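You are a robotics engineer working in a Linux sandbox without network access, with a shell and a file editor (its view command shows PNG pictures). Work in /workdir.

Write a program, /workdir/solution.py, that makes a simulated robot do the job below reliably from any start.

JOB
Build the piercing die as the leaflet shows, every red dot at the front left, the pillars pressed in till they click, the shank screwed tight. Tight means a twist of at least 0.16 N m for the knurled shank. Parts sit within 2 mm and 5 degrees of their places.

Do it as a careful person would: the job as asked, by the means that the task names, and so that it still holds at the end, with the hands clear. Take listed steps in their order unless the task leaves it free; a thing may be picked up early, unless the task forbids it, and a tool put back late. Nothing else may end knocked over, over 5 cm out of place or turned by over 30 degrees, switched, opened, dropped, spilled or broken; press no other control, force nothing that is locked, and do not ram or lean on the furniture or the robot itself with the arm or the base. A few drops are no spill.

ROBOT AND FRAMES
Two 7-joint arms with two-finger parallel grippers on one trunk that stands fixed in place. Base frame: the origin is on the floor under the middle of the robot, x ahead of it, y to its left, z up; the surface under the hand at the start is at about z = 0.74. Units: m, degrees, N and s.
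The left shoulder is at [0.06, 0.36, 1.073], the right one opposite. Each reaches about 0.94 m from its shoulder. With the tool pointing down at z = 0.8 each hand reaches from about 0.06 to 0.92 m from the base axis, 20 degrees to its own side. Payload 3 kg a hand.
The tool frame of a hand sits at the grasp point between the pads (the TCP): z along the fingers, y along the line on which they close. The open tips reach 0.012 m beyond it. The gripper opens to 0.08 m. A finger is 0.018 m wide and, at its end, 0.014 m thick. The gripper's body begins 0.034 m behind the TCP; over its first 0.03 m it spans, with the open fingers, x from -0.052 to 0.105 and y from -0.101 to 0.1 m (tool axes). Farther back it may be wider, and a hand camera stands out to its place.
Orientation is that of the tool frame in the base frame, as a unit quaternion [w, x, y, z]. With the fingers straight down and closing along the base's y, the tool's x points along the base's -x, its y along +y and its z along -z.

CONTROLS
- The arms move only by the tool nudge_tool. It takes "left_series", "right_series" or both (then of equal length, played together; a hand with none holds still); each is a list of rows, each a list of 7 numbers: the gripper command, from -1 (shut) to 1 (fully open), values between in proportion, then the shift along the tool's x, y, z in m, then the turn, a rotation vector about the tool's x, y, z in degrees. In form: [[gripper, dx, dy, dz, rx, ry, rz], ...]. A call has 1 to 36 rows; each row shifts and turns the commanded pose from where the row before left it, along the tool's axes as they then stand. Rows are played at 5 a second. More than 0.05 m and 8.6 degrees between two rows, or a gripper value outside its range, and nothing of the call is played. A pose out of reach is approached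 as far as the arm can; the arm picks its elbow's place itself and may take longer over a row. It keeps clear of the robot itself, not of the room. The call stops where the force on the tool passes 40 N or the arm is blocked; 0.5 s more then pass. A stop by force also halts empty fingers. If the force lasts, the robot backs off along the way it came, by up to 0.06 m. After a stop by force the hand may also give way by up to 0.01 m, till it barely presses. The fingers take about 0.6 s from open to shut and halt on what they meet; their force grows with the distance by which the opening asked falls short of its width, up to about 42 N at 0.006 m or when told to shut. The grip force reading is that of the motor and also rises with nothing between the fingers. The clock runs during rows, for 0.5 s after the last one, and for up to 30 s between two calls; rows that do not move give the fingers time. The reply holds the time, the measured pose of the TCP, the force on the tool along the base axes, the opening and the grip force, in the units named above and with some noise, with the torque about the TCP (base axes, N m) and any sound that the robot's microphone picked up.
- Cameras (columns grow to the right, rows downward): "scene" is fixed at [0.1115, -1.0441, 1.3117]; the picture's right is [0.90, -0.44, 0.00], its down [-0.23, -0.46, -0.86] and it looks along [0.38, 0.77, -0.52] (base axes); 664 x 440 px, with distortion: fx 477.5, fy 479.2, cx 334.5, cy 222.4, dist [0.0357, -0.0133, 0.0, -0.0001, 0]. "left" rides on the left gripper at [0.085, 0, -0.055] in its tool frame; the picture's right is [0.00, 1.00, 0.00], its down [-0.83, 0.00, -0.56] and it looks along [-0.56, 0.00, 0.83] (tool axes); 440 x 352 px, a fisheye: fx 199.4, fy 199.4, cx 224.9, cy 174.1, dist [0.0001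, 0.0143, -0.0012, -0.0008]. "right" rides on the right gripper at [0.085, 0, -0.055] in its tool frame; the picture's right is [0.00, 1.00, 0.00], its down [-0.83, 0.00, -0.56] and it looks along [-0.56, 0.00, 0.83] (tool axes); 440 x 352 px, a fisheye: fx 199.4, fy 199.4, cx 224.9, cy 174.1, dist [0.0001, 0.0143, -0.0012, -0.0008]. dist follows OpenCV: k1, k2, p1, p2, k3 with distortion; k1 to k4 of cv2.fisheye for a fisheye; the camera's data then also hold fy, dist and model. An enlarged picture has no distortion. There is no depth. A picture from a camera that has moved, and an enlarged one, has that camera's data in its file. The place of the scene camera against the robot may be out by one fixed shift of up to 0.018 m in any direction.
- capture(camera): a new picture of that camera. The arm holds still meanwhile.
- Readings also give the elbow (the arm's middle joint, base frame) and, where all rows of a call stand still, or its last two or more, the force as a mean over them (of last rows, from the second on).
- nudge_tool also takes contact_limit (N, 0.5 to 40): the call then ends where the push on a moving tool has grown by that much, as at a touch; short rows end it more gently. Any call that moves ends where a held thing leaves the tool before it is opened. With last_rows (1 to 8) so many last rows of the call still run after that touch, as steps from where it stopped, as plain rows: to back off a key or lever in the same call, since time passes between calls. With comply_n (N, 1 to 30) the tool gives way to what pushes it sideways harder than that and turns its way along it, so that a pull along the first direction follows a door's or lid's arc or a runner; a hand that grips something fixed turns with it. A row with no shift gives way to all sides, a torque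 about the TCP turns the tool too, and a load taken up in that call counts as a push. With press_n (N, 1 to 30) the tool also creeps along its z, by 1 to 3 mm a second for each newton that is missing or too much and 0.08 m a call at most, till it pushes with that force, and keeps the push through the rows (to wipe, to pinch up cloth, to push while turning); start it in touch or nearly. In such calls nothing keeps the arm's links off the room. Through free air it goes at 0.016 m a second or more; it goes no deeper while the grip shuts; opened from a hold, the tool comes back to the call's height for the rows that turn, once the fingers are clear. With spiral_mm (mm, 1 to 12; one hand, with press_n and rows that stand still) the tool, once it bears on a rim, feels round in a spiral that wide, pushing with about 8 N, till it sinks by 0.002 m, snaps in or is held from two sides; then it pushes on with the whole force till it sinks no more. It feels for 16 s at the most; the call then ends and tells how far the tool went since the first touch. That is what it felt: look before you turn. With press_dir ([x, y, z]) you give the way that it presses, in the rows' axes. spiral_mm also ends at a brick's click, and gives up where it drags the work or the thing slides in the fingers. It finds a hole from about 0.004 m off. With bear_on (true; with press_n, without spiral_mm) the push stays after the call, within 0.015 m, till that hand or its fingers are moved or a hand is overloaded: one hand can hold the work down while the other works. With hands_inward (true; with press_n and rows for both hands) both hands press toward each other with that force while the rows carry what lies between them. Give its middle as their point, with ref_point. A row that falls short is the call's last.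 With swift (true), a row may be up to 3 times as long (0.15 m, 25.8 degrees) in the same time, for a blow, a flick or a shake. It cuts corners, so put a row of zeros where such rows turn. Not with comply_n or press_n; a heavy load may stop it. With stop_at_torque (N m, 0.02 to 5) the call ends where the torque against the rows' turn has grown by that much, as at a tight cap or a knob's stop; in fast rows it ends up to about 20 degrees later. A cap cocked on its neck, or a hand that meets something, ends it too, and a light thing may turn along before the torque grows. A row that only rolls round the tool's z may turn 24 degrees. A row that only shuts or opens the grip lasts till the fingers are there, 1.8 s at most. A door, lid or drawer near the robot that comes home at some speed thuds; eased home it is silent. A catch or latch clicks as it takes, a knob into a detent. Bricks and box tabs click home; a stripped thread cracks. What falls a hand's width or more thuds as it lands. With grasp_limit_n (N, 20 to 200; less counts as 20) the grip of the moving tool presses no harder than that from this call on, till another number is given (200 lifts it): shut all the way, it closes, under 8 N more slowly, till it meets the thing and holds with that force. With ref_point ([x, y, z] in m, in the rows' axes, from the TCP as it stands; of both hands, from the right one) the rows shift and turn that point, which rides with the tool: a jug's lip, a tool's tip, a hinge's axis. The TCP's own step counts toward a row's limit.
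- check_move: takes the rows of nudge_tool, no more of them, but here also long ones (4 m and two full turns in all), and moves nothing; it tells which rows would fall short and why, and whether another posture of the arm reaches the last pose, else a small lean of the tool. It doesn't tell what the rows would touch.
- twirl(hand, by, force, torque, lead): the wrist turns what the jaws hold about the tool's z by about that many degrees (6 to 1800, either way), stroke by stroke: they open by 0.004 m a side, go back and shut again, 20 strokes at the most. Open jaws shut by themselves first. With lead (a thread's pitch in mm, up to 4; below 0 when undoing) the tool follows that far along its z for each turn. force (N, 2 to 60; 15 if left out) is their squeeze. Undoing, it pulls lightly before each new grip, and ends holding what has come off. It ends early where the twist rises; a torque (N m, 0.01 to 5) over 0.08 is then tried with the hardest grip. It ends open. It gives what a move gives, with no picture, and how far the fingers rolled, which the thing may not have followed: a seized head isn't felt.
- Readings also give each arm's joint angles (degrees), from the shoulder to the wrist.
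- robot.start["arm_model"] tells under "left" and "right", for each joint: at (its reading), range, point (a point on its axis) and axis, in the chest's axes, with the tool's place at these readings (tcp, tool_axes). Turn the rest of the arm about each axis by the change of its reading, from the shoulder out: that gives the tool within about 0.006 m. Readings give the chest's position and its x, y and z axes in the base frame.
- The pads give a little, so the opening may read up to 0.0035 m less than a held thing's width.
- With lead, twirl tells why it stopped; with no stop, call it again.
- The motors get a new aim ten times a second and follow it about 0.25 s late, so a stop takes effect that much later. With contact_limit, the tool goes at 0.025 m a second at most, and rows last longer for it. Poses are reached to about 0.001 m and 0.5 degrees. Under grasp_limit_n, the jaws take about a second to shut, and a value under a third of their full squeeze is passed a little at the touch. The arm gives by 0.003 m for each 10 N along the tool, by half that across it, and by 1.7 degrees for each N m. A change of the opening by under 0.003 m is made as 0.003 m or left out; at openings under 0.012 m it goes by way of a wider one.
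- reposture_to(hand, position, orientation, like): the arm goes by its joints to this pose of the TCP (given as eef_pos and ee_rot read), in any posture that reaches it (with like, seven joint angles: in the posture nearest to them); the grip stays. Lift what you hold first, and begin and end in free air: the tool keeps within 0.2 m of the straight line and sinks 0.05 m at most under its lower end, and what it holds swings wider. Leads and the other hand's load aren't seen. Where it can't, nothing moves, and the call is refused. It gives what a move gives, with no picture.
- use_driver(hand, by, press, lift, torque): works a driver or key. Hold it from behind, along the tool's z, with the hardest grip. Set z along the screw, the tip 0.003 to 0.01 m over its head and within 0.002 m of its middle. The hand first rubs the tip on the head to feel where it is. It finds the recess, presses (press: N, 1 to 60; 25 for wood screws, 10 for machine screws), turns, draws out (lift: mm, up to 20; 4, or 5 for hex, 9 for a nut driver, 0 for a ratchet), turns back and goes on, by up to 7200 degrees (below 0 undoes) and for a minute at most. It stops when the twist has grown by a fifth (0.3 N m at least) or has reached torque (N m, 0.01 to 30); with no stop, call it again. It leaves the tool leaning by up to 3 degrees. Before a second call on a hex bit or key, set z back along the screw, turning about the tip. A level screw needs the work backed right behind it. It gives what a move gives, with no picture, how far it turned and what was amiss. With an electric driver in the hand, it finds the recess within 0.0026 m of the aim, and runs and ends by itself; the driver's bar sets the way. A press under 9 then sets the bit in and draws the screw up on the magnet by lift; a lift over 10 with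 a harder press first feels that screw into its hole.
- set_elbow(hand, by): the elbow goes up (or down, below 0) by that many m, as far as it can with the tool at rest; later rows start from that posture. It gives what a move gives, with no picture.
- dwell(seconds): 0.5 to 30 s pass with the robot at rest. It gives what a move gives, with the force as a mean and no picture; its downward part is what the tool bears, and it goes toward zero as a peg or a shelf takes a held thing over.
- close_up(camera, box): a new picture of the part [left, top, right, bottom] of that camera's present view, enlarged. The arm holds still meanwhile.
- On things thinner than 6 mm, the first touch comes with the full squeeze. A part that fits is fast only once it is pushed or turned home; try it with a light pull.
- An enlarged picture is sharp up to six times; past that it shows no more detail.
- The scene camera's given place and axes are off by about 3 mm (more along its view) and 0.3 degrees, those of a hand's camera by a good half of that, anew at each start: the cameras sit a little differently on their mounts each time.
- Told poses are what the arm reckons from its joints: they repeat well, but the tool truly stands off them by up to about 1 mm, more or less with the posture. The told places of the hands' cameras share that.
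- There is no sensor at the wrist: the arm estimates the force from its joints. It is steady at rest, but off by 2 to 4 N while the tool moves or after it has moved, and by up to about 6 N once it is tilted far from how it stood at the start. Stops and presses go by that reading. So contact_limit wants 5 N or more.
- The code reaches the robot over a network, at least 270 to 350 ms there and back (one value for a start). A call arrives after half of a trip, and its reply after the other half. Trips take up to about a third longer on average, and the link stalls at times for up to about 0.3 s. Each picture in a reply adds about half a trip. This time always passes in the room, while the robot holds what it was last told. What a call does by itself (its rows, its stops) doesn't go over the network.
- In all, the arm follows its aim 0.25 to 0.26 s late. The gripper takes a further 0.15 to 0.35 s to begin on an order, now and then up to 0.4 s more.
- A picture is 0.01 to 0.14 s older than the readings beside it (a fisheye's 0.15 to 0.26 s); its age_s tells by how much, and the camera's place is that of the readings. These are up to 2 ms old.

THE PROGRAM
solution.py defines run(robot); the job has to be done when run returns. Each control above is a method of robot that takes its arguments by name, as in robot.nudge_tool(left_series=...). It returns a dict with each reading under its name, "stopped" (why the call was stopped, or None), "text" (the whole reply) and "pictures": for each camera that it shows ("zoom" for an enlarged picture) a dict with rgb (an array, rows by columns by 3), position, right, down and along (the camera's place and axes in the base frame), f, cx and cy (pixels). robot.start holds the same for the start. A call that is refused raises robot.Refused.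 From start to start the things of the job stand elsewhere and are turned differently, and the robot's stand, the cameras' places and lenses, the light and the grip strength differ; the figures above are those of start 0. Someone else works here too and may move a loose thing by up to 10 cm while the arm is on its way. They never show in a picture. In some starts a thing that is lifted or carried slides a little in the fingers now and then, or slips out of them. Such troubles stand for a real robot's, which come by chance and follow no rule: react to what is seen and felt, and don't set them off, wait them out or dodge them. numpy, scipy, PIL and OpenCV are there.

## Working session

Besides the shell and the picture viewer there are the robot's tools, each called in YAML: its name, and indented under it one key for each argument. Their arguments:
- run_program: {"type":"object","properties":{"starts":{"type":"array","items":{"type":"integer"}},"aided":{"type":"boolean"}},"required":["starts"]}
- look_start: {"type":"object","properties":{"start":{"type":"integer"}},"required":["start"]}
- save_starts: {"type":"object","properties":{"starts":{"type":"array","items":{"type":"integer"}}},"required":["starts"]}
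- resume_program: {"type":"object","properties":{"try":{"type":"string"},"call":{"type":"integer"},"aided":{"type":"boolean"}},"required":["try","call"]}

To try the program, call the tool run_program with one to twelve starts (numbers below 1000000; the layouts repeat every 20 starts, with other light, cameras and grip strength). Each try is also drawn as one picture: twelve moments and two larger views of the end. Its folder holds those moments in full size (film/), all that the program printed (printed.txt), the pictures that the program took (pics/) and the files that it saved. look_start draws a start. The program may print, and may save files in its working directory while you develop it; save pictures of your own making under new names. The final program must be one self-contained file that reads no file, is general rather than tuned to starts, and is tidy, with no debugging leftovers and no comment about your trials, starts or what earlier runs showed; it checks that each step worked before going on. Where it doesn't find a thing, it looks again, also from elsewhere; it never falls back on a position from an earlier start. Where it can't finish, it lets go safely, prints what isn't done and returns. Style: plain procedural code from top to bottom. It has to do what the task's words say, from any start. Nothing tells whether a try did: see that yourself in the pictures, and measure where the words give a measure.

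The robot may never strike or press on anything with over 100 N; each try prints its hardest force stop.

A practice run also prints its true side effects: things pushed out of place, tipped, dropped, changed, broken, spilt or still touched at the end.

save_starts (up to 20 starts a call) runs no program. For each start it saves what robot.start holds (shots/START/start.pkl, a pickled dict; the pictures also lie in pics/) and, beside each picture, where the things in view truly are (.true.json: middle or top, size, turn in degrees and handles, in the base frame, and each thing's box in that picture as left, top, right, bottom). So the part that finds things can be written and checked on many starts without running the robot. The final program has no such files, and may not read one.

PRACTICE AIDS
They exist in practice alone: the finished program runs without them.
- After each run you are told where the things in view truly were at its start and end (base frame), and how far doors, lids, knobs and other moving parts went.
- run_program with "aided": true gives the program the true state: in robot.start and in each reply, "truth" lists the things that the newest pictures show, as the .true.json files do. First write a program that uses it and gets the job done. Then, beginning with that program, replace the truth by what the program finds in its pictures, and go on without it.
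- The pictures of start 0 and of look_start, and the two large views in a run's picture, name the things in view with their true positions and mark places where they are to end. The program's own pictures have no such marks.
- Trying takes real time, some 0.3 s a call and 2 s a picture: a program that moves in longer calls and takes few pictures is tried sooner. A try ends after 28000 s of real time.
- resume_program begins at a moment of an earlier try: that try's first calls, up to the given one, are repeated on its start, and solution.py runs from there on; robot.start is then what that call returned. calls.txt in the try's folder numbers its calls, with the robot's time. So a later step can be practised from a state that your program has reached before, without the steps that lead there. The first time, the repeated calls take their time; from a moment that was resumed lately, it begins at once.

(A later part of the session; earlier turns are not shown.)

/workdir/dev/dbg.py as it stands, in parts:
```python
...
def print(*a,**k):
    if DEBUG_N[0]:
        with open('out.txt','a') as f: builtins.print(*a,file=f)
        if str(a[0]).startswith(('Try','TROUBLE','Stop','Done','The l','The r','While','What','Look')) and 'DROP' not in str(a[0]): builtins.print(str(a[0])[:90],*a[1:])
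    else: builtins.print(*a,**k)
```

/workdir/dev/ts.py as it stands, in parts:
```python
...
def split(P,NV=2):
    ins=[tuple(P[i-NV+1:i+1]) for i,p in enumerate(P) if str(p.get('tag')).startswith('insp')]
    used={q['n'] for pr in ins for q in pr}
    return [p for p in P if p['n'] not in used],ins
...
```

```bash
cd /workdir; ls runs/047_start702; cut -c1-220 runs/047_start702/out.txt | grep -v "^   in " | sed -n 1,200p
```

```text
calls.txt
film
film.png
log.pkl
moves.txt
out.txt
pics
printed.txt
solution.py
state.pkl
states.pkl
left lean 0 score 0.49 [ 0.28 -0.63 -0.93 -0.05 -0.03  0.22] [ 575.14 -189.63  740.     -0.     -0.    -90.3 ]
right lean 0 score 0.57 [ 2.33 -2.35 -2.36 -0.02 -0.16  0.21] [ 575.28 -190.49  740.     -0.     -0.    -90.25]
stock [] [('lower shoe', [0.575, -0.19], 0.64), ('leaflet', [0.779, -0.177], np.float32(0.86)), ('punch plate', [0.402, -0.492], 0.61), ('die block', [0.734, 0.096], 0.56), ('upper shoe', [0.528, -0.434], 0.53), ('stripp
take dowel right cost 2.8 grip [ 0.  0. 24.] pitch -0 yaw 30 gap 30 t=176 pic 40
  look 0.67 [-1.89  0.02  0.15  0.    0.    0.  ]
  neighbour die block 0.65 [-0.21 -0.21]
  neighbour pillar 0.67 [-0.33  0.93]
  neighbour dowel 0.61 [-1.18 -0.67]
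  look 0.54 [-0.15  0.05  0.21  0.    0.    0.  ]
  hold 0.63 [ 0.03  0.11 -0.07 -0.   -0.01 -0.  ] 0.0109
put ('dowel', -44, -15, 12, 24) right 30 0.002 217.3 44
  hold 0.62 [ 0.14  0.02 -0.07 -0.03  0.01 -0.  ] 0.0109
  die 0.49 [ 0.12 -0.86  0.27  0.    0.   -0.07]
  hold 0.54 [ 0.09  0.01 -0.07 -0.03  0.01 -0.  ] 0.0109
  die 0.54 [-0.04 -0.51  0.1   0.    0.    0.01]
   end 2.0 [0.1 0.7 0.2] [-0.4 -0.2  2.3]
  after dowel 0.63 [-0.43 -0.29  0.03]
take dowel right cost 3.0 grip [ 0.  0. 24.] pitch -0 yaw -60 gap 30 t=247 pic 50
  reposture right [-39. -30.   0. 144.   0.  66. -39.] [-37. -30.  -1. 144.  -1.  66. -38.] [ 0.8  -0.84 -0.03  0.23  0.23 -0.23] 256.1 None
  look 0.61 [ 0.   -1.66  0.17  0.    0.   -0.  ]
  neighbour die block 0.63 [0.01 1.11]
  neighbour collar 0.52 [-1.76 -0.82]
  neighbour pillar 0.58 [-1.01 -0.35]
  look 0.41 [-0.01 -0.18  0.04  0.    0.    0.  ]
  hold 0.57 [ 0.12  0.1  -0.04  0.   -0.07 -0.  ] 0.0109
put ('dowel', 46, 11, 12, 24) right 15 0.002 275.9 54
  hold 0.61 [ 0.28  0.02 -0.18 -0.01  0.02  0.  ] 0.0109
  die 0.57 [-0.04 -0.51  0.1   0.    0.   -0.05]
  hold 0.57 [ 0.14  0.02 -0.11 -0.02 -0.01  0.  ] 0.0109
  die 0.51 [-0.01 -0.33  0.16  0.    0.   -0.08]
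   end 2.0 [ 0.  -0.4  0.3] [-0.2  0.   1.7]
  after dowel 0.53 [-0.34  0.06  0.59]
take die block left cost 1.7 grip [ 0.  0. 14.] pitch -0 yaw 151 gap 72 t=306 pic 60
  look 0.57 [ 1.03  0.17  0.01  0.    0.   -0.02]
  dot [ True  True] [ 0.43 -0.08]
  look 0.52 [-0.21  0.11  0.09  0.    0.   -0.02]
  hold 0.53 [-0.35 -0.04 -0.01 -0.01 -0.29 -0.12] 0.0541
put ('die block', 0, 0, 24, 40) left -90 0.0 335.0 63
  hold 0.5 [ 0.12  0.01 -0.06  0.08  0.03  0.03] 0.0541
  die 0.56 [-0.57  0.09 -0.21  0.    0.    0.03]
  hold 0.52 [-0.07 -0.    0.03 -0.03 -0.02  0.02] 0.0541
  die 0.52 [-0.45  0.2  -0.27  0.    0.    0.02]
   end -1.5 [-1.   1.5  4.1] [0.4 0.3 0.6]
  after die block 0.53 [0.84 0.32 0.22]
take small button right cost 0.6 grip [ 0.  0. 20.] pitch -0 yaw 45 gap 32 t=370 pic 69
  reposture left [-39. -30.   0. 144.   0.  66. -39.] [-37. -30.  -1. 144.  -1.  66. -38.] [ 0.17 -0.07 -0.24 -0.    0.   -0.23] 382.3 None
  size [0.31, 0.27, 0.65]
What was taken for the small button is the large button.
Trying again, as the parts were mixed up.
   at 388.6 pic 70 []
take small button left cost 1.6 grip [ 0.  0. 20.] pitch -0 yaw -60 gap 32 t=395 pic 70
  size [0.23, 0.44, 0.11]
What was taken for the small button is the medium button.
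Trying again, as the parts were mixed up.
   at 410.4 pic 71 []
take small button right cost 0.6 grip [ 0.  0. 20.] pitch -0 yaw 15 gap 32 t=416 pic 71
  size [0.55, 0.14, 0.11]
  look 0.58 [-1.19  0.68  0.14  0.    0.   -0.  ]
  neighbour small punch 0.12 [-0.05  1.96]
Trying again, as the small punch has been moved.
   at 430.7 pic 73 [array([ 680.42, -247.85,  740.  ,    0.  ,    0.  ,   -0.  ])]
   guess 0.07 0.1 [ 657.8 -249.4  747.8] [-1.   -0.    0.05]
   guess 0.06 0.1 [ 658.6 -235.3  743.7] [-1.    0.03  0.06]
   guess 0.06 0.1 [ 659.  -235.2  744.8] [-1.    0.06  0.01]
   guess 0.08 0.1 [ 658.1 -252.8  747.1] [-1.   -0.09  0.01]
   guess 0.07 0.1 [ 658.3 -241.7  746.4] [-0.99  0.15 -0.01]
   guess 0.07 0.1 [ 658.1 -251.6  746.5] [-1.   -0.07 -0.01]
   guess 0.02 0.16 [ 678.9 -251.8  748.2] [-0.98 -0.18  0.01]
   guess 0.05 0.22 [ 677.2 -251.   746.7] [ 0.99  0.14 -0.05]
   guess 0.18 0.6 [ 679.8 -247.7  772.1] [0.04 0.03 1.  ]
   guess 0.07 0.35 [ 680.7 -254.5  770.1] [-0.01 -0.02 -1.  ]
  inspect [ 681. -247.  748.] [0.2] 480.6
  reposture right [-39. -30.   0. 144.   0.  66. -39.] [-37. -30.  -1. 144.  -0.  66. -38.] [ 0.86 -1.   -0.13 -0.23 -0.11  0.11] 559.6 None
   guess 0.04 0.1 [ 658.8 -236.7  742.5] [-1.    0.05  0.07]
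   guess 0.02 0.11 [ 655.8 -242.9  746.1] [-0.99 -0.13  0.11]
   guess 0.03 0.1 [ 658.5 -240.2  742.7] [-1.   -0.03  0.03]
   guess 0.01 0.12 [ 653.7 -240.6  746. ] [-0.98 -0.18  0.11]
   guess 0.05 0.09 [ 658.2 -256.6  745.2] [-1.    0.06  0.05]
   guess 0.03 0.1 [ 656.9 -254.7  746.8] [-1.    0.05  0.03]
   guess 0.07 0.06 [ 644.9 -256.6  745.7] [-1.    0.07  0.03]
   guess 0.06 0.12 [ 654.9 -254.5  749.9] [ 1.   -0.1   0.03]
   guess 0.19 0.6 [ 679.1 -246.8  776. ] [ 0.   -0.02  1.  ]
   guess 0.07 0.34 [ 680.9 -240.8  769.9] [-0.01  0.01 -1.  ]
  inspect [ 681. -229.  748.] [0.21] 565.4
   guess 0.08 0.1 [ 659.3 -235.7  744.7] [-1.    0.04 -0.01]
   guess 0.07 0.1 [ 657.9 -249.2  747.4] [-1.   -0.04  0.06]
   guess 0.07 0.1 [ 659.5 -233.8  745.2] [-1.    0.08 -0.04]
   guess 0.06 0.1 [ 659.5 -235.7  745.9] [-1.   -0.02 -0.05]
   guess 0.06 0.1 [ 659.6 -233.2  746. ] [-0.99  0.12 -0.  ]
   guess 0.08 0.1 [ 659.3 -238.1  743.5] [-1.    0.09 -0.01]
   guess 0.07 0.11 [ 659.6 -236.   745.8] [-1.    0.05 -0.06]
   guess 0.05 0.17 [ 669.2 -236.   742.4] [ 0.99 -0.15 -0.05]
   guess 0.2 0.6 [ 680.7 -247.4  771.4] [0.   0.04 1.  ]
   guess 0.07 0.34 [ 681.2 -253.3  767.5] [-0.03  0.03 -1.  ]
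  inspect [ 682. -264.  748.] [0.22] 578.9
   guess 0.03 0.22 [ 685.6 -249.6  746.6] [-0.05 -0.97  0.22]
   guess 0.04 0.21 [ 683.8 -250.   741.5] [ 0.13 -0.96  0.23]
   guess 0.04 0.28 [ 682.9 -254.8  751.5] [-0.1   0.97  0.24]
   guess 0.04 0.22 [ 686.  -249.8  744.8] [ 0.   -0.98  0.22]
   guess 0.04 0.24 [ 691.  -242.6  748.6] [-0.57 -0.8   0.18]
   guess 0.04 0.28 [ 683.2 -254.8  752.2] [-0.13  0.96  0.25]
   guess 0.04 0.28 [ 683.1 -254.8  752.2] [-0.12  0.96  0.25]
   guess 0.03 0.23 [ 684.4 -254.3  750.3] [ 0.04 -0.96 -0.28]
   guess 0.18 0.6 [ 678.6 -247.1  777.1] [ 0.02 -0.01  1.  ]
   guess 0.05 0.39 [ 686.7 -246.9  769.5] [ 0.02 -0.02 -1.  ]
  inspect [ 698. -248.  748.] [0.2] 591.5
   guess 0.16 0.47 [ 574.8 -231.5  780.9] [ 1.   -0.09 -0.04]
   guess 0.2 0.47 [ 575.  -230.4  779.6] [ 1.   -0.01 -0.07]
   guess 0.15 0.47 [ 575.  -231.   780.8] [ 1.   -0.02 -0.04]
   guess 0.19 0.47 [ 575.1 -230.4  779.5] [ 1.    0.   -0.06]
   guess 0.17 0.49 [ 575.7 -203.1  779. ] [-0.99  0.01  0.11]
   guess 0.0 0.0 [ 575.2 -230.2  774.6] [ 0.99 -0.03 -0.15]
   guess 0.0 0.0 [ 575.3 -230.9  774.6] [ 0.99 -0.03 -0.14]
   guess 0.0 0.0 [ 575.3 -229.9  774.4] [-1.    0.01  0.08]
   guess 0.23 0.6 [ 577.3 -203.5  803.1] [ 0.02 -0.05  1.  ]
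   guess 0.28 0.6 [ 575.4 -191.5  759.6] [0.01 0.03 1.  ]
   guess 0.15 0.5 [ 575.3 -191.9  801.1] [ 0.02  0.02 -1.  ]
  inspect [ 575. -215.  788.] [0.31] 604.7
   guess 0.0 0.0 [ 575.6 -155.9  775.6] [ 0.99  0.02 -0.11]
   guess 0.0 0.0 [ 575.5 -178.3  776.6] [ 1.   -0.03 -0.08]
   guess 0.0 0.0 [ 575.5 -177.6  777.2] [ 1.   -0.02 -0.07]
   guess 0.0 0.0 [ 575.6 -155.6  775.5] [ 0.99  0.04 -0.11]
   guess 0.0 0.0 [ 604.2 -136.7  746. ] [ 0.99 -0.    0.11]
   guess 0.0 0.0 [ 575.6 -156.2  774. ] [ 0.99  0.02 -0.14]
   guess 0.0 0.0 [ 575.7 -155.   774.2] [ 0.99  0.01 -0.14]
   guess 0.0 0.0 [ 575.9 -157.2  772.7] [-1.   -0.03  0.07]
   guess 0.23 0.6 [ 577.2 -198.   804.2] [0.01 0.01 1.  ]
   guess 0.45 0.6 [ 575.7 -166.5  754.1] [ 0.   -0.02  1.  ]
   guess 0.22 0.5 [ 575.7 -168.7  801.4] [ 0.01  0.08 -1.  ]
  inspect [ 575. -163.  788.] [0.5] 631.1
  search small punch 0.5 [ 575.62 -166.06  726.14    1.      0.14    0.21]  
drag small punch right [ 575.69 -166.55  794.14    0.    180.      0.  ] [0.03   0.0001 0.    ] 631.1
  size [0.68, 0.59, 0.17]
  look 0.47 [-2.78  0.39 -0.13  0.29 -0.2  -0.  ]
      667.6 right {'contact_limit': 7} err [-0.2 -0.1  4.5] [ 0.1  0.  -0. ] F [-0.2, 1.2, -0.6] T [-0.2, -0.11, 0.06] w 0.0 q [  1  30  18 126 -20  27  35] stopped in row 10 (right hand): F changed by as much as was  {}
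      670.7 right {'contact_limit': 32} err [-15.    0.8   3. ] [-0.1  1.1  0.2] F [-1.2, 0.2, -0.6] T [0.01, -0.1, -0.06] w 0.0 q [  0  32  18 122 -19  30  33] stopped in row 11 (right hand): F changed by as much as was
  dragged [-1.2  0.2 -0.6] [15.   0.9  3. ]
   guess 0.1 0.11 [ 657.9 -249.7  750.7] [-0.99 -0.06  0.12]
   guess 0.11 0.1 [ 658.5 -248.1  748.4] [-0.99  0.03  0.11]
   guess 0.07 0.1 [ 657.9 -253.3  747.6] [-0.98 -0.16  0.09]
   guess 0.1 0.11 [ 657.9 -246.8  751. ] [-0.99  0.07  0.12]
   guess 0.1 0.1 [ 657.5 -245.4  748.9] [-0.98  0.14  0.15]
   guess 0.11 0.11 [ 657.6 -247.8  752.3] [-0.99  0.02  0.16]
   guess 0.11 0.11 [ 657.5 -248.1  751.7] [-0.98  0.01  0.17]
   guess 0.03 0.24 [ 674.3 -248.8  753.1] [ 0.99  0.07 -0.14]
   guess 0.18 0.6 [ 680.1 -247.6  771.9] [-0.    0.05  1.  ]
   guess 0.07 0.41 [ 684.  -252.4  770.3] [-0.04 -0.03 -1.  ]
  inspect [ 691. -259.  748.] [0.19] 685.8
   guess 0.1 0.1 [ 657.5 -252.9  748.4] [-0.98 -0.06  0.18]
   guess 0.1 0.11 [ 658.4 -244.3  748.9] [-0.99  0.02  0.1 ]
   guess 0.11 0.11 [ 658.1 -246.1  752.4] [-0.98 -0.07  0.16]
   guess 0.12 0.11 [ 657.8 -242.6  750.7] [-0.97  0.09  0.2 ]
   guess 0.09 0.1 [ 658.2 -240.2  748.5] [-0.97  0.2   0.16]
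   guess 0.12 0.11 [ 657.6 -242.6  750.9] [-0.97  0.08  0.22]
   guess 0.11 0.11 [ 657.6 -242.6  750.9] [-0.97  0.09  0.22]
   guess 0.04 0.24 [ 676.8 -242.2  748.5] [ 0.94 -0.25 -0.24]
   guess 0.17 0.6 [ 679.7 -245.9  774.5] [ 0.02 -0.04  1.  ]
   guess 0.06 0.38 [ 682.7 -254.5  769. ] [ 0.   -0.03 -1.  ]
  inspect [ 691. -241.  748.] [0.18] 713.3
   guess 0.17 0.5 [ 579.1 -139.9  782.3] [-0.97 -0.07  0.25]
   guess 0.17 0.49 [ 578.6 -176.7  778.7] [-0.98  0.01  0.18]
   guess 0.17 0.5 [ 579.1 -139.9  782.3] [-0.97 -0.07  0.25]
   guess 0.13 0.49 [ 579.1 -145.9  781.7] [-0.97  0.06  0.25]
   guess 0.0 0.0 [ 577.6 -201.9  776.9] [-0.99  0.1   0.02]
   guess 0.17 0.5 [ 579.1 -139.9  782.4] [-0.97 -0.07  0.25]
   guess 0.17 0.5 [ 579.1 -139.9  782.4] [-0.97 -0.07  0.25]
   guess 0.0 0.0 [ 578.5 -138.5  776.8] [ 0.96 -0.03 -0.27]
   guess 0.2 0.6 [ 582.  -177.6  798.8] [0.03 0.03 1.  ]
   guess 0.41 0.6 [ 577.2 -166.2  754.1] [0.03 0.01 1.  ]
   guess 0.21 0.5 [ 577.4 -166.5  799.8] [ 0.03  0.03 -1.  ]
  inspect [ 604. -171.  772.] [0.45] 726.2
   guess 0.03 0.28 [ 681.1 -254.6  750.9] [-0.09  0.98  0.19]
   guess 0.04 0.24 [ 690.1 -241.1  749.7] [-0.52 -0.83  0.18]
   guess 0.03 0.21 [ 682.  -248.6  740.6] [ 0.1  -0.97  0.21]
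   guess 0.11 0.15 [ 733.7 -279.4  738.6] [ 0.98 -0.12  0.12]
   guess 0.04 0.24 [ 690.6 -241.1  747.9] [-0.7  -0.7   0.13]
   guess 0.11 0.15 [ 733.8 -279.3  738.3] [ 0.98 -0.13  0.12]
   guess 0.11 0.15 [ 733.8 -279.3  738.3] [ 0.98 -0.12  0.12]
   guess 0.07 0.06 [ 733.9 -280.6  739.1] [-0.98  0.13 -0.12]
   guess 0.16 0.6 [ 679.2 -247.6  771.3] [-0.01  0.04  1.  ]
   guess 0.06 0.4 [ 682.6 -253.   769.2] [-0.05 -0.01 -1.  ]
  inspect [ 708. -259.  748.] [0.18] 744.3
   guess 0.16 0.02 [518.5 -31.3 775.2] [0.99 0.1  0.11]
   guess 0.16 0.0 [514.4 -33.4 774.8] [0.98 0.18 0.07]
   guess 0.12 0.0 [515.1 -22.7 752.9] [ 0.99 -0.1   0.06]
   guess 0.18 0.0 [491.3 -15.7 771.2] [ 0.57 -0.81  0.15]
   guess 0.11 0.01 [516.4 -16.7 774.1] [ 0.96 -0.26  0.04]
   guess 0.19 0.0 [490.9 -15.9 770.9] [ 0.61 -0.78  0.14]
   guess 0.19 0.0 [490.9 -15.9 770.9] [ 0.61 -0.78  0.14]
   guess 0.07 0.0 [479.3   2.2 765.6] [-0.56  0.82 -0.14]
   guess 0.13 0.0 [483.2 -29.1 795.2] [0.06 0.03 1.  ]
   guess 0.09 0.0 [535.4 -30.5 759.2] [-0.06 -0.   -1.  ]
  inspect [500. -30. 778.] [0.1] 776.1
   guess 0.15 0.49 [ 578.2 -177.4  779.5] [-0.99  0.06  0.15]
   guess 0.16 0.49 [ 578.1 -177.   779. ] [-0.99  0.03  0.12]
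   guess 0.0 0.0 [ 578.4 -154.5  776.6] [ 1.    0.03 -0.06]
   guess 0.0 0.0 [ 578.  -177.4  775.9] [ 1.   -0.01 -0.08]
   guess 0.0 0.0 [ 578.  -177.2  776. ] [ 1.   -0.01 -0.08]
   guess 0.0 0.0 [ 577.7 -178.4  777. ] [-1.    0.02  0.01]
   guess 0.0 0.0 [ 577.7 -178.4  777. ] [-1.    0.02  0.01]
```

```bash
cd /workdir; cut -c1-200 runs/047_start702/out.txt | grep -v "^   in \|^   guess" | sed -n '88,160p'; grep -n "def best_pose" -A32 dev/s5.py; grep -n "def grid_poses" -A8 dev/s*.py; grep -n "def clearance" -A16 dev/s*.py; sed -n 30,101p dev/s2.py
```

```text
      871.8 right {'contact_limit': 32} err [-15.2   0.7   3. ] [0.1 0.8 0.2] F [-6.6, -2.5, 11.3] T [-0.1, -0.09, -0.28] w 0.0 q [  1  32  18 122 -19  29  33] stopped in row 12 (right hand): F change
  dragged [-6.6 -2.5 11.3] [14.8  1.   3. ]
  inspect [ 691. -259.  748.] [0.18] 887.1
  inspect [ 637. -179.  748.] [0.2] 914.0
  inspect [ 691. -241.  748.] [0.21] 929.1
  inspect [ 635. -134.  748.] [0.19] 951.0
  inspect [ 707. -260.  748.] [0.2] 966.2
  inspect [ 606. -162.  772.] [0.23] 978.5
  inspect [ 523. -121.  772.] [0.16] 1004.3
  inspect [499. -31. 778.] [0.11] 1030.5
  inspect [ 689. -228.  748.] [0.21] 1120.5
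  inspect [ 688. -256.  748.] [0.22] 1134.3
  inspect [ 716. -243.  748.] [0.19] 1146.4
  inspect [ 635. -199.  748.] [0.21] 1158.8
  inspect [ 713. -270.  748.] [0.2] 1173.3
  inspect [ 630. -162.  772.] [0.2] 1185.5
  inspect [ 630. -250.  772.] [0.18] 1202.6
  inspect [ 688. -242.  748.] [0.2] 1306.8
  inspect [ 687. -269.  748.] [0.21] 1319.6
  inspect [ 715. -230.  748.] [0.2] 1331.3
  inspect [ 714. -257.  748.] [0.19] 1345.2
  inspect [ 635. -191.  748.] [0.21] 1357.4
  inspect [ 645. -145.  748.] [0.11] 1380.6
  inspect [ 630. -180.  772.] [0.23] 1395.4
  search small punch 0.23 [ 604.39 -166.12  725.75   -0.11    1.51    0.57]  
take small button right cost 0.6 grip [ 0.  0. 20.] pitch -0 yaw 15 gap 32 t=1395 pic 262
  size [0.56, 0.16, 0.11]
  look 0.59 [-0.07  0.1   0.06  0.    0.   -0.  ]
  size [0.41, 0.14, 0.11]
  look 0.54 [-0.31 -0.04  0.66  0.    0.   -0.  ]
  hold 0.52 [-0.03  0.15  0.01 -0.02 -0.11  0.  ] 0.0129
put ('small button', -24, 0, 24, 40) right 15 0.008 1418.3 265
  hold 0.64 [-0.15 -0.03  0.06  0.06 -0.1   0.  ] 0.0129
  die 0.13 [0.01 0.87 0.36 0.   0.   0.02]
Trying again, as the die does not show clearly.
   at 1421.8 pic 267 [array([ 604.39, -166.12,  725.75,   -0.11,    1.51,    0.57])]
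put ('small button', -24, 0, 24, 40) right 15 0.008 1421.8 267
  hold 0.62 [-0.09 -0.02  0.09  0.04 -0.02  0.  ] 0.0129
  die 0.15 [-0.05  0.9   0.52  0.    0.    0.03]
Trying again, as the die does not show clearly.
   at 1424.8 pic 269 [array([ 604.39, -166.12,  725.75,   -0.11,    1.51,    0.57])]
put ('small button', -24, 0, 24, 40) right 15 0.008 1424.8 269
  hold 0.64 [-0.04  0.01  0.06  0.04 -0.04  0.  ] 0.0129
  die 0.15 [-0.04  0.85  0.53  0.    0.    0.04]
Trying again, as the die does not show clearly.
   at 1427.9 pic 271 [array([ 604.39, -166.12,  725.75,   -0.11,    1.51,    0.57])]
put ('small button', -24, 0, 24, 40) right 15 0.008 1427.9 271
  hold 0.64 [-0.   -0.01  0.    0.02 -0.02  0.  ] 0.0129
  die 0.15 [-0.03  0.85  0.51  0.    0.    0.06]
Trying again, as the die does not show clearly.
   at 1431.0 pic 273 [array([ 604.39, -166.12,  725.75,   -0.11,    1.51,    0.57])]
Stopping, as the small button could not be brought to its place. Not fitted: small button, medium button, large button, pillar, pillar, collar, collar, stripper plate, spring, spring, punch plate, sma
peak MB 271
set down small button [486.13 109.53 740.     0.    -0.    45.  ] 1431.0
  hold 0.61 [ 0.07  0.01 -0.11 -0.02  0.05  0.  ] 0.0129
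126:def best_pose(thing, pictures, poses, cell, others=THINGS):
127-    """Put the thing at that one of the poses where its edges, read at the cell's size, show best. Returns how well."""
128-    total, count, middle = np.zeros(len(poses)), 10, poses[:, :3, 3].mean(0)
129-    thing["pose"] = poses[len(poses) // 2]
130-    for picture in showing(pictures, middle + thing["height"] / 2 * thing["pose"][:3, 2],
131-                           thing["radius"] + thing["height"] / 2 + np.ptp(poses[:, 0, 3]) / 4):
132-        edges = edges_in(picture, thing, others) if thing["round"] else thing["edges"][::4]
133-        edges = edges[::len(edges) // 100 + 1]
134-        if len(edges):
135-            points, along = (part @ poses[:, :3, :3].transpose(0, 2, 1) for part in (edges[:, :3], edges[:, 3:]))
136-            points = points + poses[:, None, :3, 3]
137-            pixels = project(picture, points)
138-            dx, dy = np.moveaxis(project(picture, points + 0.1 * MM * along) - pixels, 2, 0)
139-            image = coarse_grain(picture, pixels_across(picture, middle, cell), filter_for(thing))
140-            found = cv2.remap(image, pixels.astype(np.float32), None, cv2.INTER_LINEAR)
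141-            across = found[..., 0] * (dx * dx - dy * dy) + found[..., 1] * 2 * dx * dy
142-            total -= (across / (dx * dx + dy * dy + 1e-12)).sum(1)
143-            count += len(edges)
144-            if filter_for(thing) is stressed:
145-                total += 0.5 * len(edges) * share_in_colour(thing, picture, poses)
146-    thing["pose"] = poses[total.argmax()]
147-    return total.max() / count
148-
149-
150-def colours_at(picture, points):
151-    return cv2.remap(hues(picture), project(picture, points)[None].astype(np.float32), None, cv2.INTER_NEAREST)[0]
152-
153-
154-def has_its_colour(thing, pictures):
155-    points = apply(thing["pose"], thing["face"])
156-    samples = []
157-    for picture in showing(pictures, top_of(thing), thing["radius"]):
158-        seen = points[in_sight(picture, points, thing)]
dev/s5.py:231:def grid_poses(pose, reach, step):
dev/s5.py-232-    steps = np.arange(-round(reach / step), round(reach / step) + 1) * step
dev/s5.py-233-    poses = np.tile(pose, (len(steps) ** 2, 1, 1))
dev/s5.py-234-    poses[:, :2, 3] += np.dstack(np.meshgrid(steps, steps)).reshape(-1, 2)
dev/s5.py-235-    return poses
dev/s5.py-236-
dev/s5.py-237-
dev/s5.py-238-def has_room(thing):
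dev/s5.py-239-    if thing["kind"] == "rack":
dev/s6.py:30:def clearance(points, skip=(), enough=30 * MM):
dev/s6.py-31-    """How far the points stay from all known things, each taken with the room under it."""
dev/s6.py-32-    nearest = enough
dev/s6.py-33-    for thing in THINGS:
dev/s6.py-34-        if thing["state"] == "held" or any(thing is other for other in skip):
dev/s6.py-35-            continue
dev/s6.py-36-        upright = thing["pose"][2, 2] > 0.99
dev/s6.py-37-        reach = 1.2 * thing["radius"] + nearest + (0 if upright else thing["height"])
dev/s6.py-38-        near = points[(np.abs(points[:, :2] - thing["pose"][:2, 3]) < reach).all(1)]
dev/s6.py-39-        if len(near):
dev/s6.py-40-            solids = thing["solids"] - [0, 0, upright, 0, 0, 0]
dev/s6.py-41-            nearest = min(nearest, distance_to(solids, apply(inv(thing["pose"]), near)).min())
dev/s6.py-42-    return nearest
dev/s6.py-43-
dev/s6.py-44-
dev/s6.py-45-def room_for(hand, pose, floor=TABLE):
dev/s6.py-46-    """The clearance of the hand and of what it holds, a level floor included."""
            "solids": np.array([[0, 0, low, high, r, 0] for r, low, high in steps]) * MM}


def plate_face(length, width, height, holes, dots=()):
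    edges = [outline(length, width, height)] + [ring(r, height, x, y) for x, y, r in [*holes, *dots]]
    edges += [ring(r - 1, height - 1, x, y) for x, y, r in holes]
    return {"height": height * MM, "edges": np.vstack(edges), "holes": [*holes, *dots], "bores": holes,
            "solids": np.array([[0, 0, 0, height, length / 2, width / 2]]) * MM}


def plate_part(colour, length, width, height, holes, dot):
    """A plate, with its holes (x, y, radius at the top), its red dot (x, y, radius) and its looks from below."""
    return {"round": False, "colour": colour, "width": width * MM, "radius": length / 2 * MM,
            "dot": np.array([*dot[:2], height]) * MM, "face": outline(length - 12, width - 12, height)[:, :3],
            "under": plate_face(length, width, height, [(x, -y, r) for x, y, r in holes]),
            **plate_face(length, width, height, holes, [dot])}


def row_of_holes(*radii):
    return [(x, 0, radius) for x, radius in zip(ROW, radii)]


SIZES = ("small", "medium", "large")
ROW = (-24, 0, 25)
DOWEL_HOLES = [(-44, -15, 7.3), (46, 11, 7.3)]
PILLAR_HOLES = [(-76, 0, 10.3), (76, 0, 10.3)]

SHAPES = {
    "lower shoe": plate_part("blue", 220, 110, 24, DOWEL_HOLES + PILLAR_HOLES, (-96, -42, 6)),
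    "die block": plate_part("steel", 112, 54, 16, DOWEL_HOLES + row_of_holes(8.3, 9.8, 11.3), (-26, -20, 4.8)),
    "stripper plate": plate_part("black", 188, 50, 8, PILLAR_HOLES + row_of_holes(4.8, 5.8, 6.8), (-86, -18, 4.8)),
    "punch plate": plate_part("steel", 188, 50, 10, PILLAR_HOLES + row_of_holes(6.3, 7.3, 8.3), (-86, -18, 4.8)),
    "upper shoe": plate_part("blue", 192, 54, 22, PILLAR_HOLES, (-88, -20, 4.8)),
    "dowel": turned_part("steel", [(6, 0, 28)], 5, 0, [(6, 26.4), (6, 1.6), (5, 0)]),
    "pillar": turned_part("steel", [(9, 0, 130)], 7, 0, [(9, z) for z in (126.8, 110.8, 109.8, 104.7, 103.7, 18, 1)]),
    "collar": turned_part("brass", [(15, 0, 30)], 14.3, 10.3, [(15, 0.5), (10.3, 0)]),
    "spring": turned_part("yellow", [(15, 0, 32)], 15, 10),
    "shank": turned_part("black", [(5, 0, 12), (15.2, 12, 52)], 13, 0, [(15, 12.5), (4.5, 0)]),
    "rack": {"round": False, "colour": "wood", "height": 6 * MM, "radius": 122 * MM, "edges": outline(200, 44, 30),
             "holes": [(x, 0, 14) for x in (-111, 111)],
             "solids": np.array([[0, 0, 0, 30, 100, 22], [0, 0, 0, 6, 122, 12]]) * MM},
    "leaflet": {"round": False, "height": 315 * MM, "radius": 275 * MM,
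                "solids": np.array([[85, 0, -20, 315, 85, 215]]) * MM},
}
for step, size in enumerate(SIZES):
    SHAPES[size + " button"] = turned_part("black", [(7 + 1.5 * step, 0, 26)], 6.2 + 1.5 * step, 3.9 + step,
                                           [(7 + 1.5 * step, 0.6), (3.9 + step, 0)])
    SHAPES[size + " punch"] = turned_part("steel", [(3 + step, 0, 16), (5 + step, 16, 46), (8 + step, 46, 56)],
                                          7.2 + step, 0, [(3 + step, 0.4), (8 + step, 46.4), (8 + step, 54.7)])
SHAPES["spring"]["coils"] = np.vstack([ring(12.6, 2.4), ring(12.6, 29.6)])
SHAPES["upper shoe"]["edges"] = np.vstack([SHAPES["upper shoe"]["edges"], ring(19, 32), ring(6, 32)])
SHAPES["upper shoe"]["solids"] = np.vstack([SHAPES["upper shoe"]["solids"], np.array([0, 0, 22, 32, 19.5, 0]) * MM])
SHAPES["upper shoe"]["holes"] += [(0, 0, 22)]
SHAPES["upper shoe"]["under"] = plate_face(192, 54, 32, PILLAR_HOLES + row_of_holes(9.3, 10.3, 11.3))
SHAPES["upper shoe"]["under"]["solids"] = np.array([[0, 0, 10, 32, 96, 27], [0, 0, 0, 10, 19.5, 0]]) * MM

TWICE = ("dowel", "pillar", "collar", "spring", "rack")
EITHER_END_UP = ("dowel", "button", "collar", "spring")
IN_RACK = {"dowel": 49 * MM, "pillar": 136 * MM, "shank": 70 * MM}    # how high their tops stand at first


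def hand_solids(gap):
    """The gripper as boxes in its tool frame."""
    half = gap / 2 / MM
    boxes = [[0, side * (half + 7), -8, 12, 10, 7] for side in (-1, 1)]
    boxes += [[0, side * (half + 9.5), -16, -8, 11, 9.5] for side in (-1, 1)]
    boxes += [[0, side * (half + 13), -36, -16, 11, 13] for side in (-1, 1)]
    boxes += [[0, 0, -60, -34, 23, 101], [0, 0, -105, -60, 32, 103], [-41, 0, -100, -54, 11, 18],
              [88, 0, -85, -48, 18, 14], [57, 0, -110, -72, 28, 6], [0, 0, -215, -105, 46, 0]]
    return np.array(boxes) * MM
```

View /workdir/runs/047_start702/film.png

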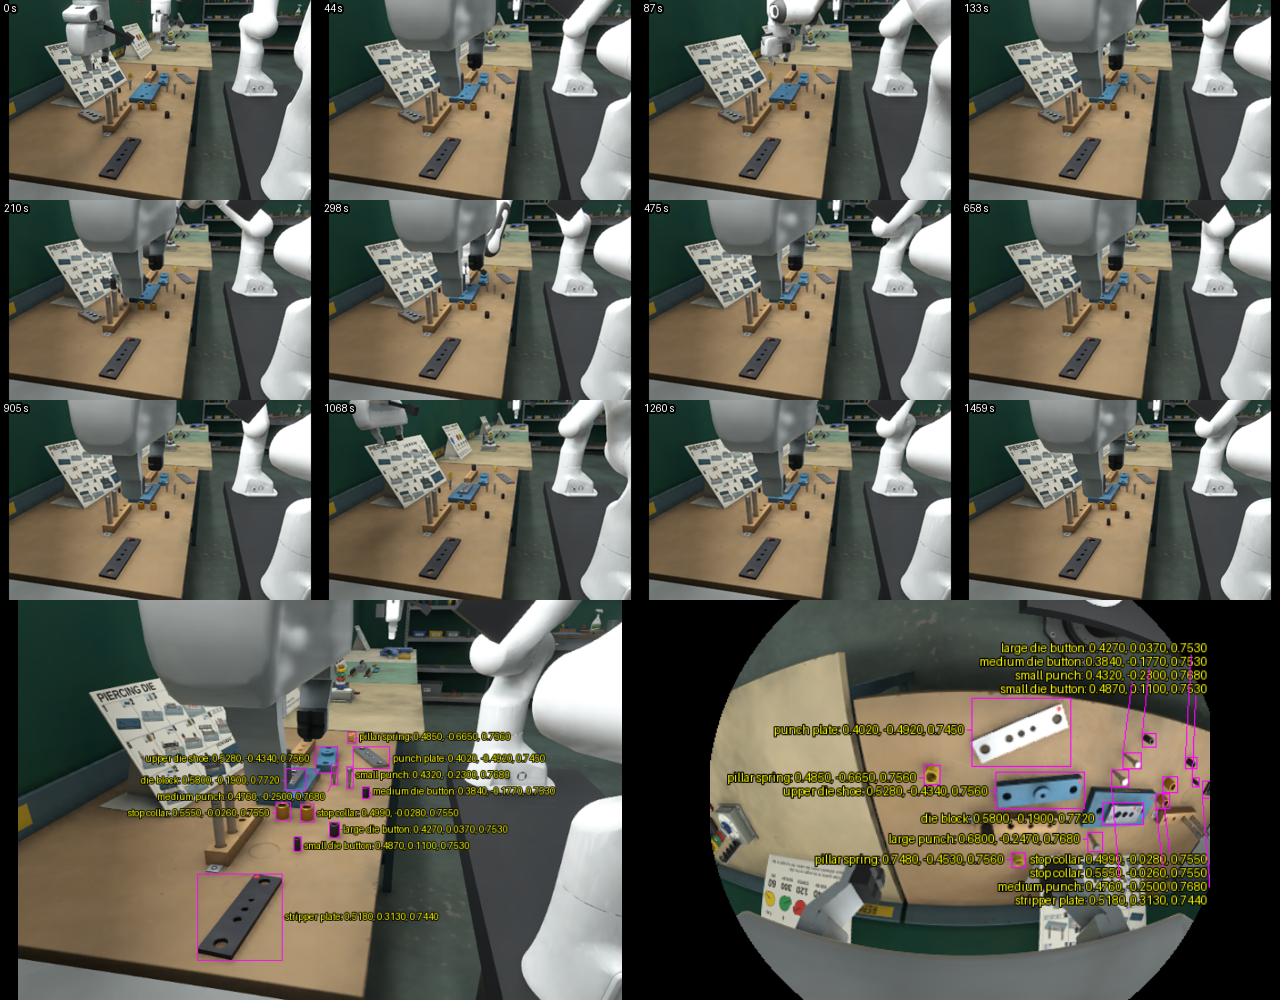

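```bash
cd /workdir; python3 - <<'E'
import glob,re,numpy as np
S=[]
for f in sorted(glob.glob('runs/0[3-4]*/out.txt')):
    put=None
    for l in open(f):
        if l.startswith('put ('): put=l[5:22]
        if l.startswith('  die '): S.append((float(l.split()[1]),put,f[5:18],l[10:].strip()))
S.sort()
print(len(S),np.percentile([s[0] for s in S],[0.1,1,5,50]))
for s in S[:25]: print(s)
E
grep -n "^def photo" -A24 dev/s3.py; grep -n "^def corners_of" -A8 dev/s*.py; grep -n "^def is_lying" -A4 dev/s*.py; grep -n "^def ring" -A6 dev/s*.py; grep -n "is_buried" dev/s*.py; cat dev/mkres.py; cat dev/dbg.py | head -80
```

```text
1000 [0.14998 0.4     0.46    0.6    ]
(0.13, "'small button', -", '047_start702/', '[0.01 0.87 0.36 0.   0.   0.02]')
(0.15, "'small button', -", '047_start702/', '[-0.03  0.85  0.51  0.    0.    0.06]')
(0.15, "'small button', -", '047_start702/', '[-0.04  0.85  0.53  0.    0.    0.04]')
(0.15, "'small button', -", '047_start702/', '[-0.05  0.9   0.52  0.    0.    0.03]')
(0.25, "'pillar', 76, 0, ", '041_start614/', '[-0.64 -1.1  -0.07  0.    0.   -0.04]')
(0.25, "'pillar', 76, 0, ", '041_start614/', '[-0.78 -0.88  0.05  0.    0.   -0.05]')
(0.35, "'large button', 2", '047_start709/', '[ 0.77 -0.36  0.35  0.    0.   -0.05]')
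(0.38, "'large punch', 25", '036_start500/', '[ 0.12  0.07  0.09  0.    0.   -0.05]')
(0.39, "'large button', 2", '042_start631/', '[0.01 0.01 0.69 0.   0.   0.  ]')
(0.4, "'large button', 2", '042_start630/', '[-0.14  0.1   0.24  0.    0.   -0.09]')
(0.4, "'large button', 2", '047_start709/', '[ 0.29 -0.97 -0.19  0.    0.   -0.13]')
(0.4, "'shank', 0, 0, 12", '039_start512/', '[ 0.04 -0.24 -0.19  0.    0.   -0.15]')
(0.4, "'shank', 0, 0, 12", '039_start512/', '[ 0.05 -0.08 -0.31  0.    0.   -0.19]')
(0.4, "'shank', 0, 0, 12", '042_start622/', '[ 0.26 -0.09 -0.09  0.    0.   -0.23]')
(0.41, "'medium button', ", '042_start630/', '[-0.44  0.11  0.15  0.    0.   -0.16]')
(0.41, "'pillar', 76, 0, ", '041_start617/', '[-0.11  0.19  0.09  0.    0.   -0.13]')
(0.41, "'shank', 0, 0, 12", '047_start713/', '[ 0.14  0.36 -0.34  0.    0.   -0.11]')
(0.42, "'large button', 2", '042_start631/', '[-0.46  0.27  0.08  0.    0.    0.16]')
(0.43, "'large button', 2", '041_start617/', '[0.12 0.39 0.3  0.   0.   0.03]')
(0.43, "'large button', 2", '042_start629/', '[-0.74 -0.39  0.45  0.    0.   -0.08]')
(0.43, "'large punch', 25", '036_start500/', '[ 0.09  0.41  0.18  0.    0.   -0.02]')
(0.43, "'pillar', 76, 0, ", '036_start514/', '[-0.12  1.06 -0.23  0.    0.   -0.19]')
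(0.43, "'shank', 0, 0, 12", '036_start516/', '[ 0.17 -0.2  -0.11  0.    0.   -0.14]')
(0.43, "'shank', 0, 0, 12", '042_start622/', '[ 0.4   0.06 -0.33  0.    0.   -0.33]')
(0.43, "'shank', 0, 0, 12", '042_start631/', '[ 0.26 -0.39  0.43  0.    0.    0.08]')
150:def photo(hand, points):
151-    """An enlarged picture from the hand's camera that just shows these points."""
152-    arm = ARM[hand]
153-    seen = apply(inv(measured(hand) @ CAMERA), points)
154-    slopes = np.clip(seen[:, :2] / np.maximum(seen[:, 2:], 0.02), [-1.5, -1.25], [1.5, 0.9])
155-    half = max(np.ptp(slopes, axis=0).max() / 2, 0.15)
156-    box = box_for(arm["lens"], (slopes.min(0) + slopes.max(0)) / 2, half)
157-    zoom = ROBOT.close_up(camera=hand, box=box)["pictures"]["zoom"]
158-    told = camera_pose(zoom)
159-    picture = {"rgb": np.asarray(zoom["rgb"]), "f": zoom["f"], "centre": np.array([zoom["cx"], zoom["cy"]]) - 0.5,
160-               "told": told, "pose": told @ arm["mount"], "tool": told @ inv(CAMERA),
161-               "hand": hand, "width": READ[hand + "_width"]}
162-    arm["bias"] = arm["bias"] + 0.15 * (picture["tool"] - measured(hand))[:3, 3]
163-    DEBUG_keep(picture)  # DEBUG
164-    return picture
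165-
166-
167-def project(picture, points):
168-    seen = apply(inv(picture["pose"]), points)
169-    return picture["f"] * seen[..., :2] / np.maximum(seen[..., 2:], 1e-3) + picture["centre"]
170-
171-
172-def around(middle, reach):
173-    return np.asarray(middle) + reach * np.array([[1, 0, 0], [-1, 0, 0], [0, 1, 0], [0, -1, 0]])
174-
dev/s2.py:156:def corners_of(thing):
dev/s2.py-157-    """The corners of the boxes round a thing's solids."""
dev/s2.py-158-    corners = [(x + i * a, y + j * (b or a), z) for x, y, low, high, a, b in thing["solids"]
dev/s2.py-159-               for i in (-1, 1) for j in (-1, 1) for z in (low, high)]
dev/s2.py-160-    return apply(thing["pose"], corners)
dev/s2.py-161-
dev/s2.py-162-
dev/s2.py-163-def top_of(thing):
dev/s2.py-164-    return apply(thing["pose"], [0, 0, thing["height"]])
dev/s2.py:140:def is_lying(thing):
dev/s2.py-141-    return thing["round"] and tilt_of(thing["pose"]) > 45
dev/s2.py-142-
dev/s2.py-143-
dev/s2.py-144-def is_level(thing):
dev/s2.py:5:def ring(radius, z, x=0.0, y=0.0):
dev/s2.py-6-    angle = np.linspace(0, 2 * np.pi, int(16 + 2 * radius), endpoint=False)
dev/s2.py-7-    c, s = np.cos(angle), np.sin(angle)
dev/s2.py-8-    return np.c_[(x + radius * c) * MM, (y + radius * s) * MM, np.full(len(c), z * MM), -s, c, 0 * c]
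dev/s2.py-9-
dev/s2.py-10-
dev/s2.py-11-def line(a, b, spacing=5.0):
--
dev/s5.py:89:def ring_places(pictures, radius, z, cell=1.25 * MM):
dev/s5.py-90-    """The places where the pictures agree on a level ring of about this radius, best first."""
dev/s5.py-91-    reach = int(radius / cell) + 4
dev/s5.py-92-    spot = np.arange(-reach, reach + 1) + 1j * np.arange(-reach, reach + 1)[:, None]
dev/s5.py-93-    kernel = np.exp(-(np.abs(spot) - radius / cell) ** 2 / 1.5) * np.exp(2j * np.angle(spot))
dev/s5.py-94-    kernel /= np.abs(kernel).sum()
dev/s5.py-95-    spans = np.array([onto_plane(picture, np.array([(0, 0), (1, 0), (0, 1), (1, 1)]) * picture["rgb"].shape[1::-1], z)
--
dev/s8b.py:28:def ring_seen(thing, picture):
dev/s8b.py-29-    """Whether a collar or spring looks like the one or the other: the brightness swings over a spring's coils."""
dev/s8b.py-30-    eye = apply(inv(thing["pose"]), picture["pose"][:3, 3])
dev/s8b.py-31-    angles = np.arctan2(eye[1], eye[0]) + np.radians([-30, -15, 0, 15, 30])
dev/s8b.py-32-    points = np.array([(14.5 * np.cos(angle), 14.5 * np.sin(angle), z) for angle in angles for z in range(4, 27)])
dev/s8b.py-33-    points = apply(thing["pose"], points * MM)
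dev/s8b.py-34-    light = np.where(in_sight(picture, points, thing), colours_at(picture, points)[:, 1], np.nan)
dev/s7b.py:196:def is_buried(point):
dev/s7b.py:211:        if is_lying(thing) and is_buried(middle_of(thing)):
import sys,pickle,subprocess,base64,zlib
# mkres.py RUN TAG[:k] [main]  -> solution.py resuming at that state
S=pickle.load(open(f'/workdir/runs/{sys.argv[1]}/states.pkl','rb')); tag,_,k=sys.argv[2].partition(':')
e=[s for s in S if str(s[0])==tag][int(k or 0)]; n,t,blob=e[1],e[2] if len(e)>3 else e[0],e[-1]
open('/tmp/res.py','w').write(f"import base64,zlib\nRES=({n},zlib.decompress(base64.b64decode({base64.b64encode(zlib.compress(blob))!r})))\nFIRST={t!r}\n")
subprocess.run(['./build.sh','/tmp/res.py',sys.argv[3] if len(sys.argv)>3 else 'm_r.py']); print('resume',sys.argv[1],'call',n)
import pickle, time
np.set_printoptions(suppress=True, precision=4, linewidth=200)
DEBUG_LOG = []
def DEBUG_light(p):
    if "jpg" in p: return p
    q = {k: v for k, v in p.items() if k in ("f", "centre", "told", "pose", "tool", "hand", "width", "n", "time", "tag", "things", "fits", "place")}
    q["jpg"] = cv2.imencode(".jpg", p["rgb"][..., ::-1], [cv2.IMWRITE_JPEG_QUALITY, 97, cv2.IMWRITE_JPEG_SAMPLING_FACTOR, cv2.IMWRITE_JPEG_SAMPLING_FACTOR_444])[1]
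    return q
def DEBUG_keep(picture):
    picture["n"] = len(DEBUG_LOG); picture["time"] = READ["time"]
    picture["things"]=[(t['kind'],t['state'],t['pose'].copy()) for t in THINGS]
    if DEBUG_LOG: DEBUG_LOG[-1]=DEBUG_light(DEBUG_LOG[-1])
    DEBUG_LOG.append(picture)
def DEBUG_dump():
    pickle.dump([DEBUG_light(p) for p in DEBUG_LOG], open("log.pkl", "wb"))

DEBUG_V=[0]
def DEBUG_rated(things,rated):
    if DEBUG_V[0] and things: print('   ',things[0]['pose'][:2,3].round(3),[(t['kind'],round(s,2)) for s,t in rated],[t.get('DEBUG_colour') for t in things[:1]])
def DEBUG_six(P): return np.r_[P[:3,3]*1000,np.degrees(Rotation.from_matrix(P[:3,:3]).as_rotvec())].round(2)
DEBUG_CALLS=[]
def DEBUG_reply(hand,r,goal,options):
    err=((ARM[hand]['bias']+r[hand+'_eef_pos']-goal[:3,3])*1000).round(1)
    extra={k:v for k,v in r.items() if 'heard' in k}
    w,x,y,z=r[hand+'_ee_rot']; rot=np.degrees((Rotation.from_matrix(goal[:3,:3]).inv()*Rotation.from_quat([x,y,z,w])).as_rotvec()).round(1)
    line=f"{r['time']:.1f} {hand} {options} err {err} {rot} F {r[hand+'_force']} T {r[hand+'_torque']} w {r[hand+'_width']} q {np.round(r[hand+'_joint angles']).astype(int)} {(r['stopped'] or '').replace('the force on the tool','F')[:60]} {extra}"
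    DEBUG_CALLS.append(line)
    if r['stopped'] or 'press_n' in options or extra: print('     ',line)
def DEBUG_mark(tag,*things):
    p=DEBUG_LOG[-1]; p['tag']=tag
    p['fits']=[project(p,apply(t['pose'],edges_in(p,t)[:,:3])).astype(np.float32) for t in things]
    p['things']=[(t['kind'],t['state'],t['pose'].copy()) for t in THINGS]
def DEBUG_plan(p):
    g=p['grip']; return f"{p['hand']} cost {p['cost']:.1f} grip {(g[:3,3]*1000).round(1)} pitch {np.degrees(np.arcsin(g[2,0])):.0f} yaw {yaw_of(p['take']):.0f} gap {p['gap']*1000:.0f} t={READ['time']:.0f} pic {len(DEBUG_LOG)}"
_dump=DEBUG_dump
def DEBUG_dump():
    import resource; print('peak MB',resource.getrusage(0).ru_maxrss//1024)
    _dump(); open('moves.txt','w').write('\n'.join(DEBUG_CALLS))
    pickle.dump(dict(things=[(t['kind'],t['state'],t['pose']) for t in THINGS],arm={h:{k:ARM[h].get(k) for k in('mount','bench','shoe')} for h in ARM}),open('state.pkl','wb'))
def DEBUG_short(r):
    return " | ".join(l for l in r["text"].split("\n") if not any(w in l for w in ("chest","joint angles","elbow","ee_rot")))

import copy
DEBUG_N=[0]; DEBUG_step=[0]; DEBUG_STATES=[]
class DEBUG_Robot:
    def __init__(s,r): s.r=r
    def __getattr__(s,k):
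        v=getattr(s.r,k)
        if k in('start','Refused'): return v
        def f(**a):
            DEBUG_N[0]+=1; return v(**a)
        return f
def DEBUG_state(tag):
    keep=lambda t:{k:v for k,v in t.items() if k not in SHAPES[t['kind']]}
    arm={h:{**a,'held':a['held'] and [t is a['held'] for t in THINGS].index(True),'lens':{**a['lens'],'rgb':a['lens']['rgb'].shape}} for h,a in ARM.items()}
    DEBUG_STATES.append((tag,DEBUG_N[0],tag if isinstance(tag,int) else DEBUG_step[0],pickle.dumps(([keep(t) for t in THINGS],[keep(t) for t in LOST],arm,READ))))
    pickle.dump(DEBUG_STATES,open('states.pkl','wb'))
def DEBUG_restore(robot,n,blob):
    global ROBOT
    ROBOT=DEBUG_Robot(robot); DEBUG_N[0]=n
    T,Lo,arm,R=pickle.loads(blob)
    mk=lambda t:(on_edge if t.get('edgewise') else face_down if t.get('overturned') else face_up)({**t,**SHAPES[t['kind']]}); THINGS[:]=map(mk,T); LOST[:]=map(mk,Lo); READ.update(R)
    for h,a in arm.items(): ARM[h]={'failed':[],**a,'held':None if a['held'] is None else THINGS[a['held']],'lens':{**a['lens'],'rgb':np.zeros(a['lens']['rgb'],np.uint8)}}

import builtins
def print(*a,**k):
    if DEBUG_N[0]:
        with open('out.txt','a') as f: builtins.print(*a,file=f)
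        if str(a[0]).startswith(('Try','TROUBLE','Stop','Done','The l','The r','While','What','Look')) and 'DROP' not in str(a[0]): builtins.print(str(a[0])[:90],*a[1:])
    else: builtins.print(*a,**k)
```

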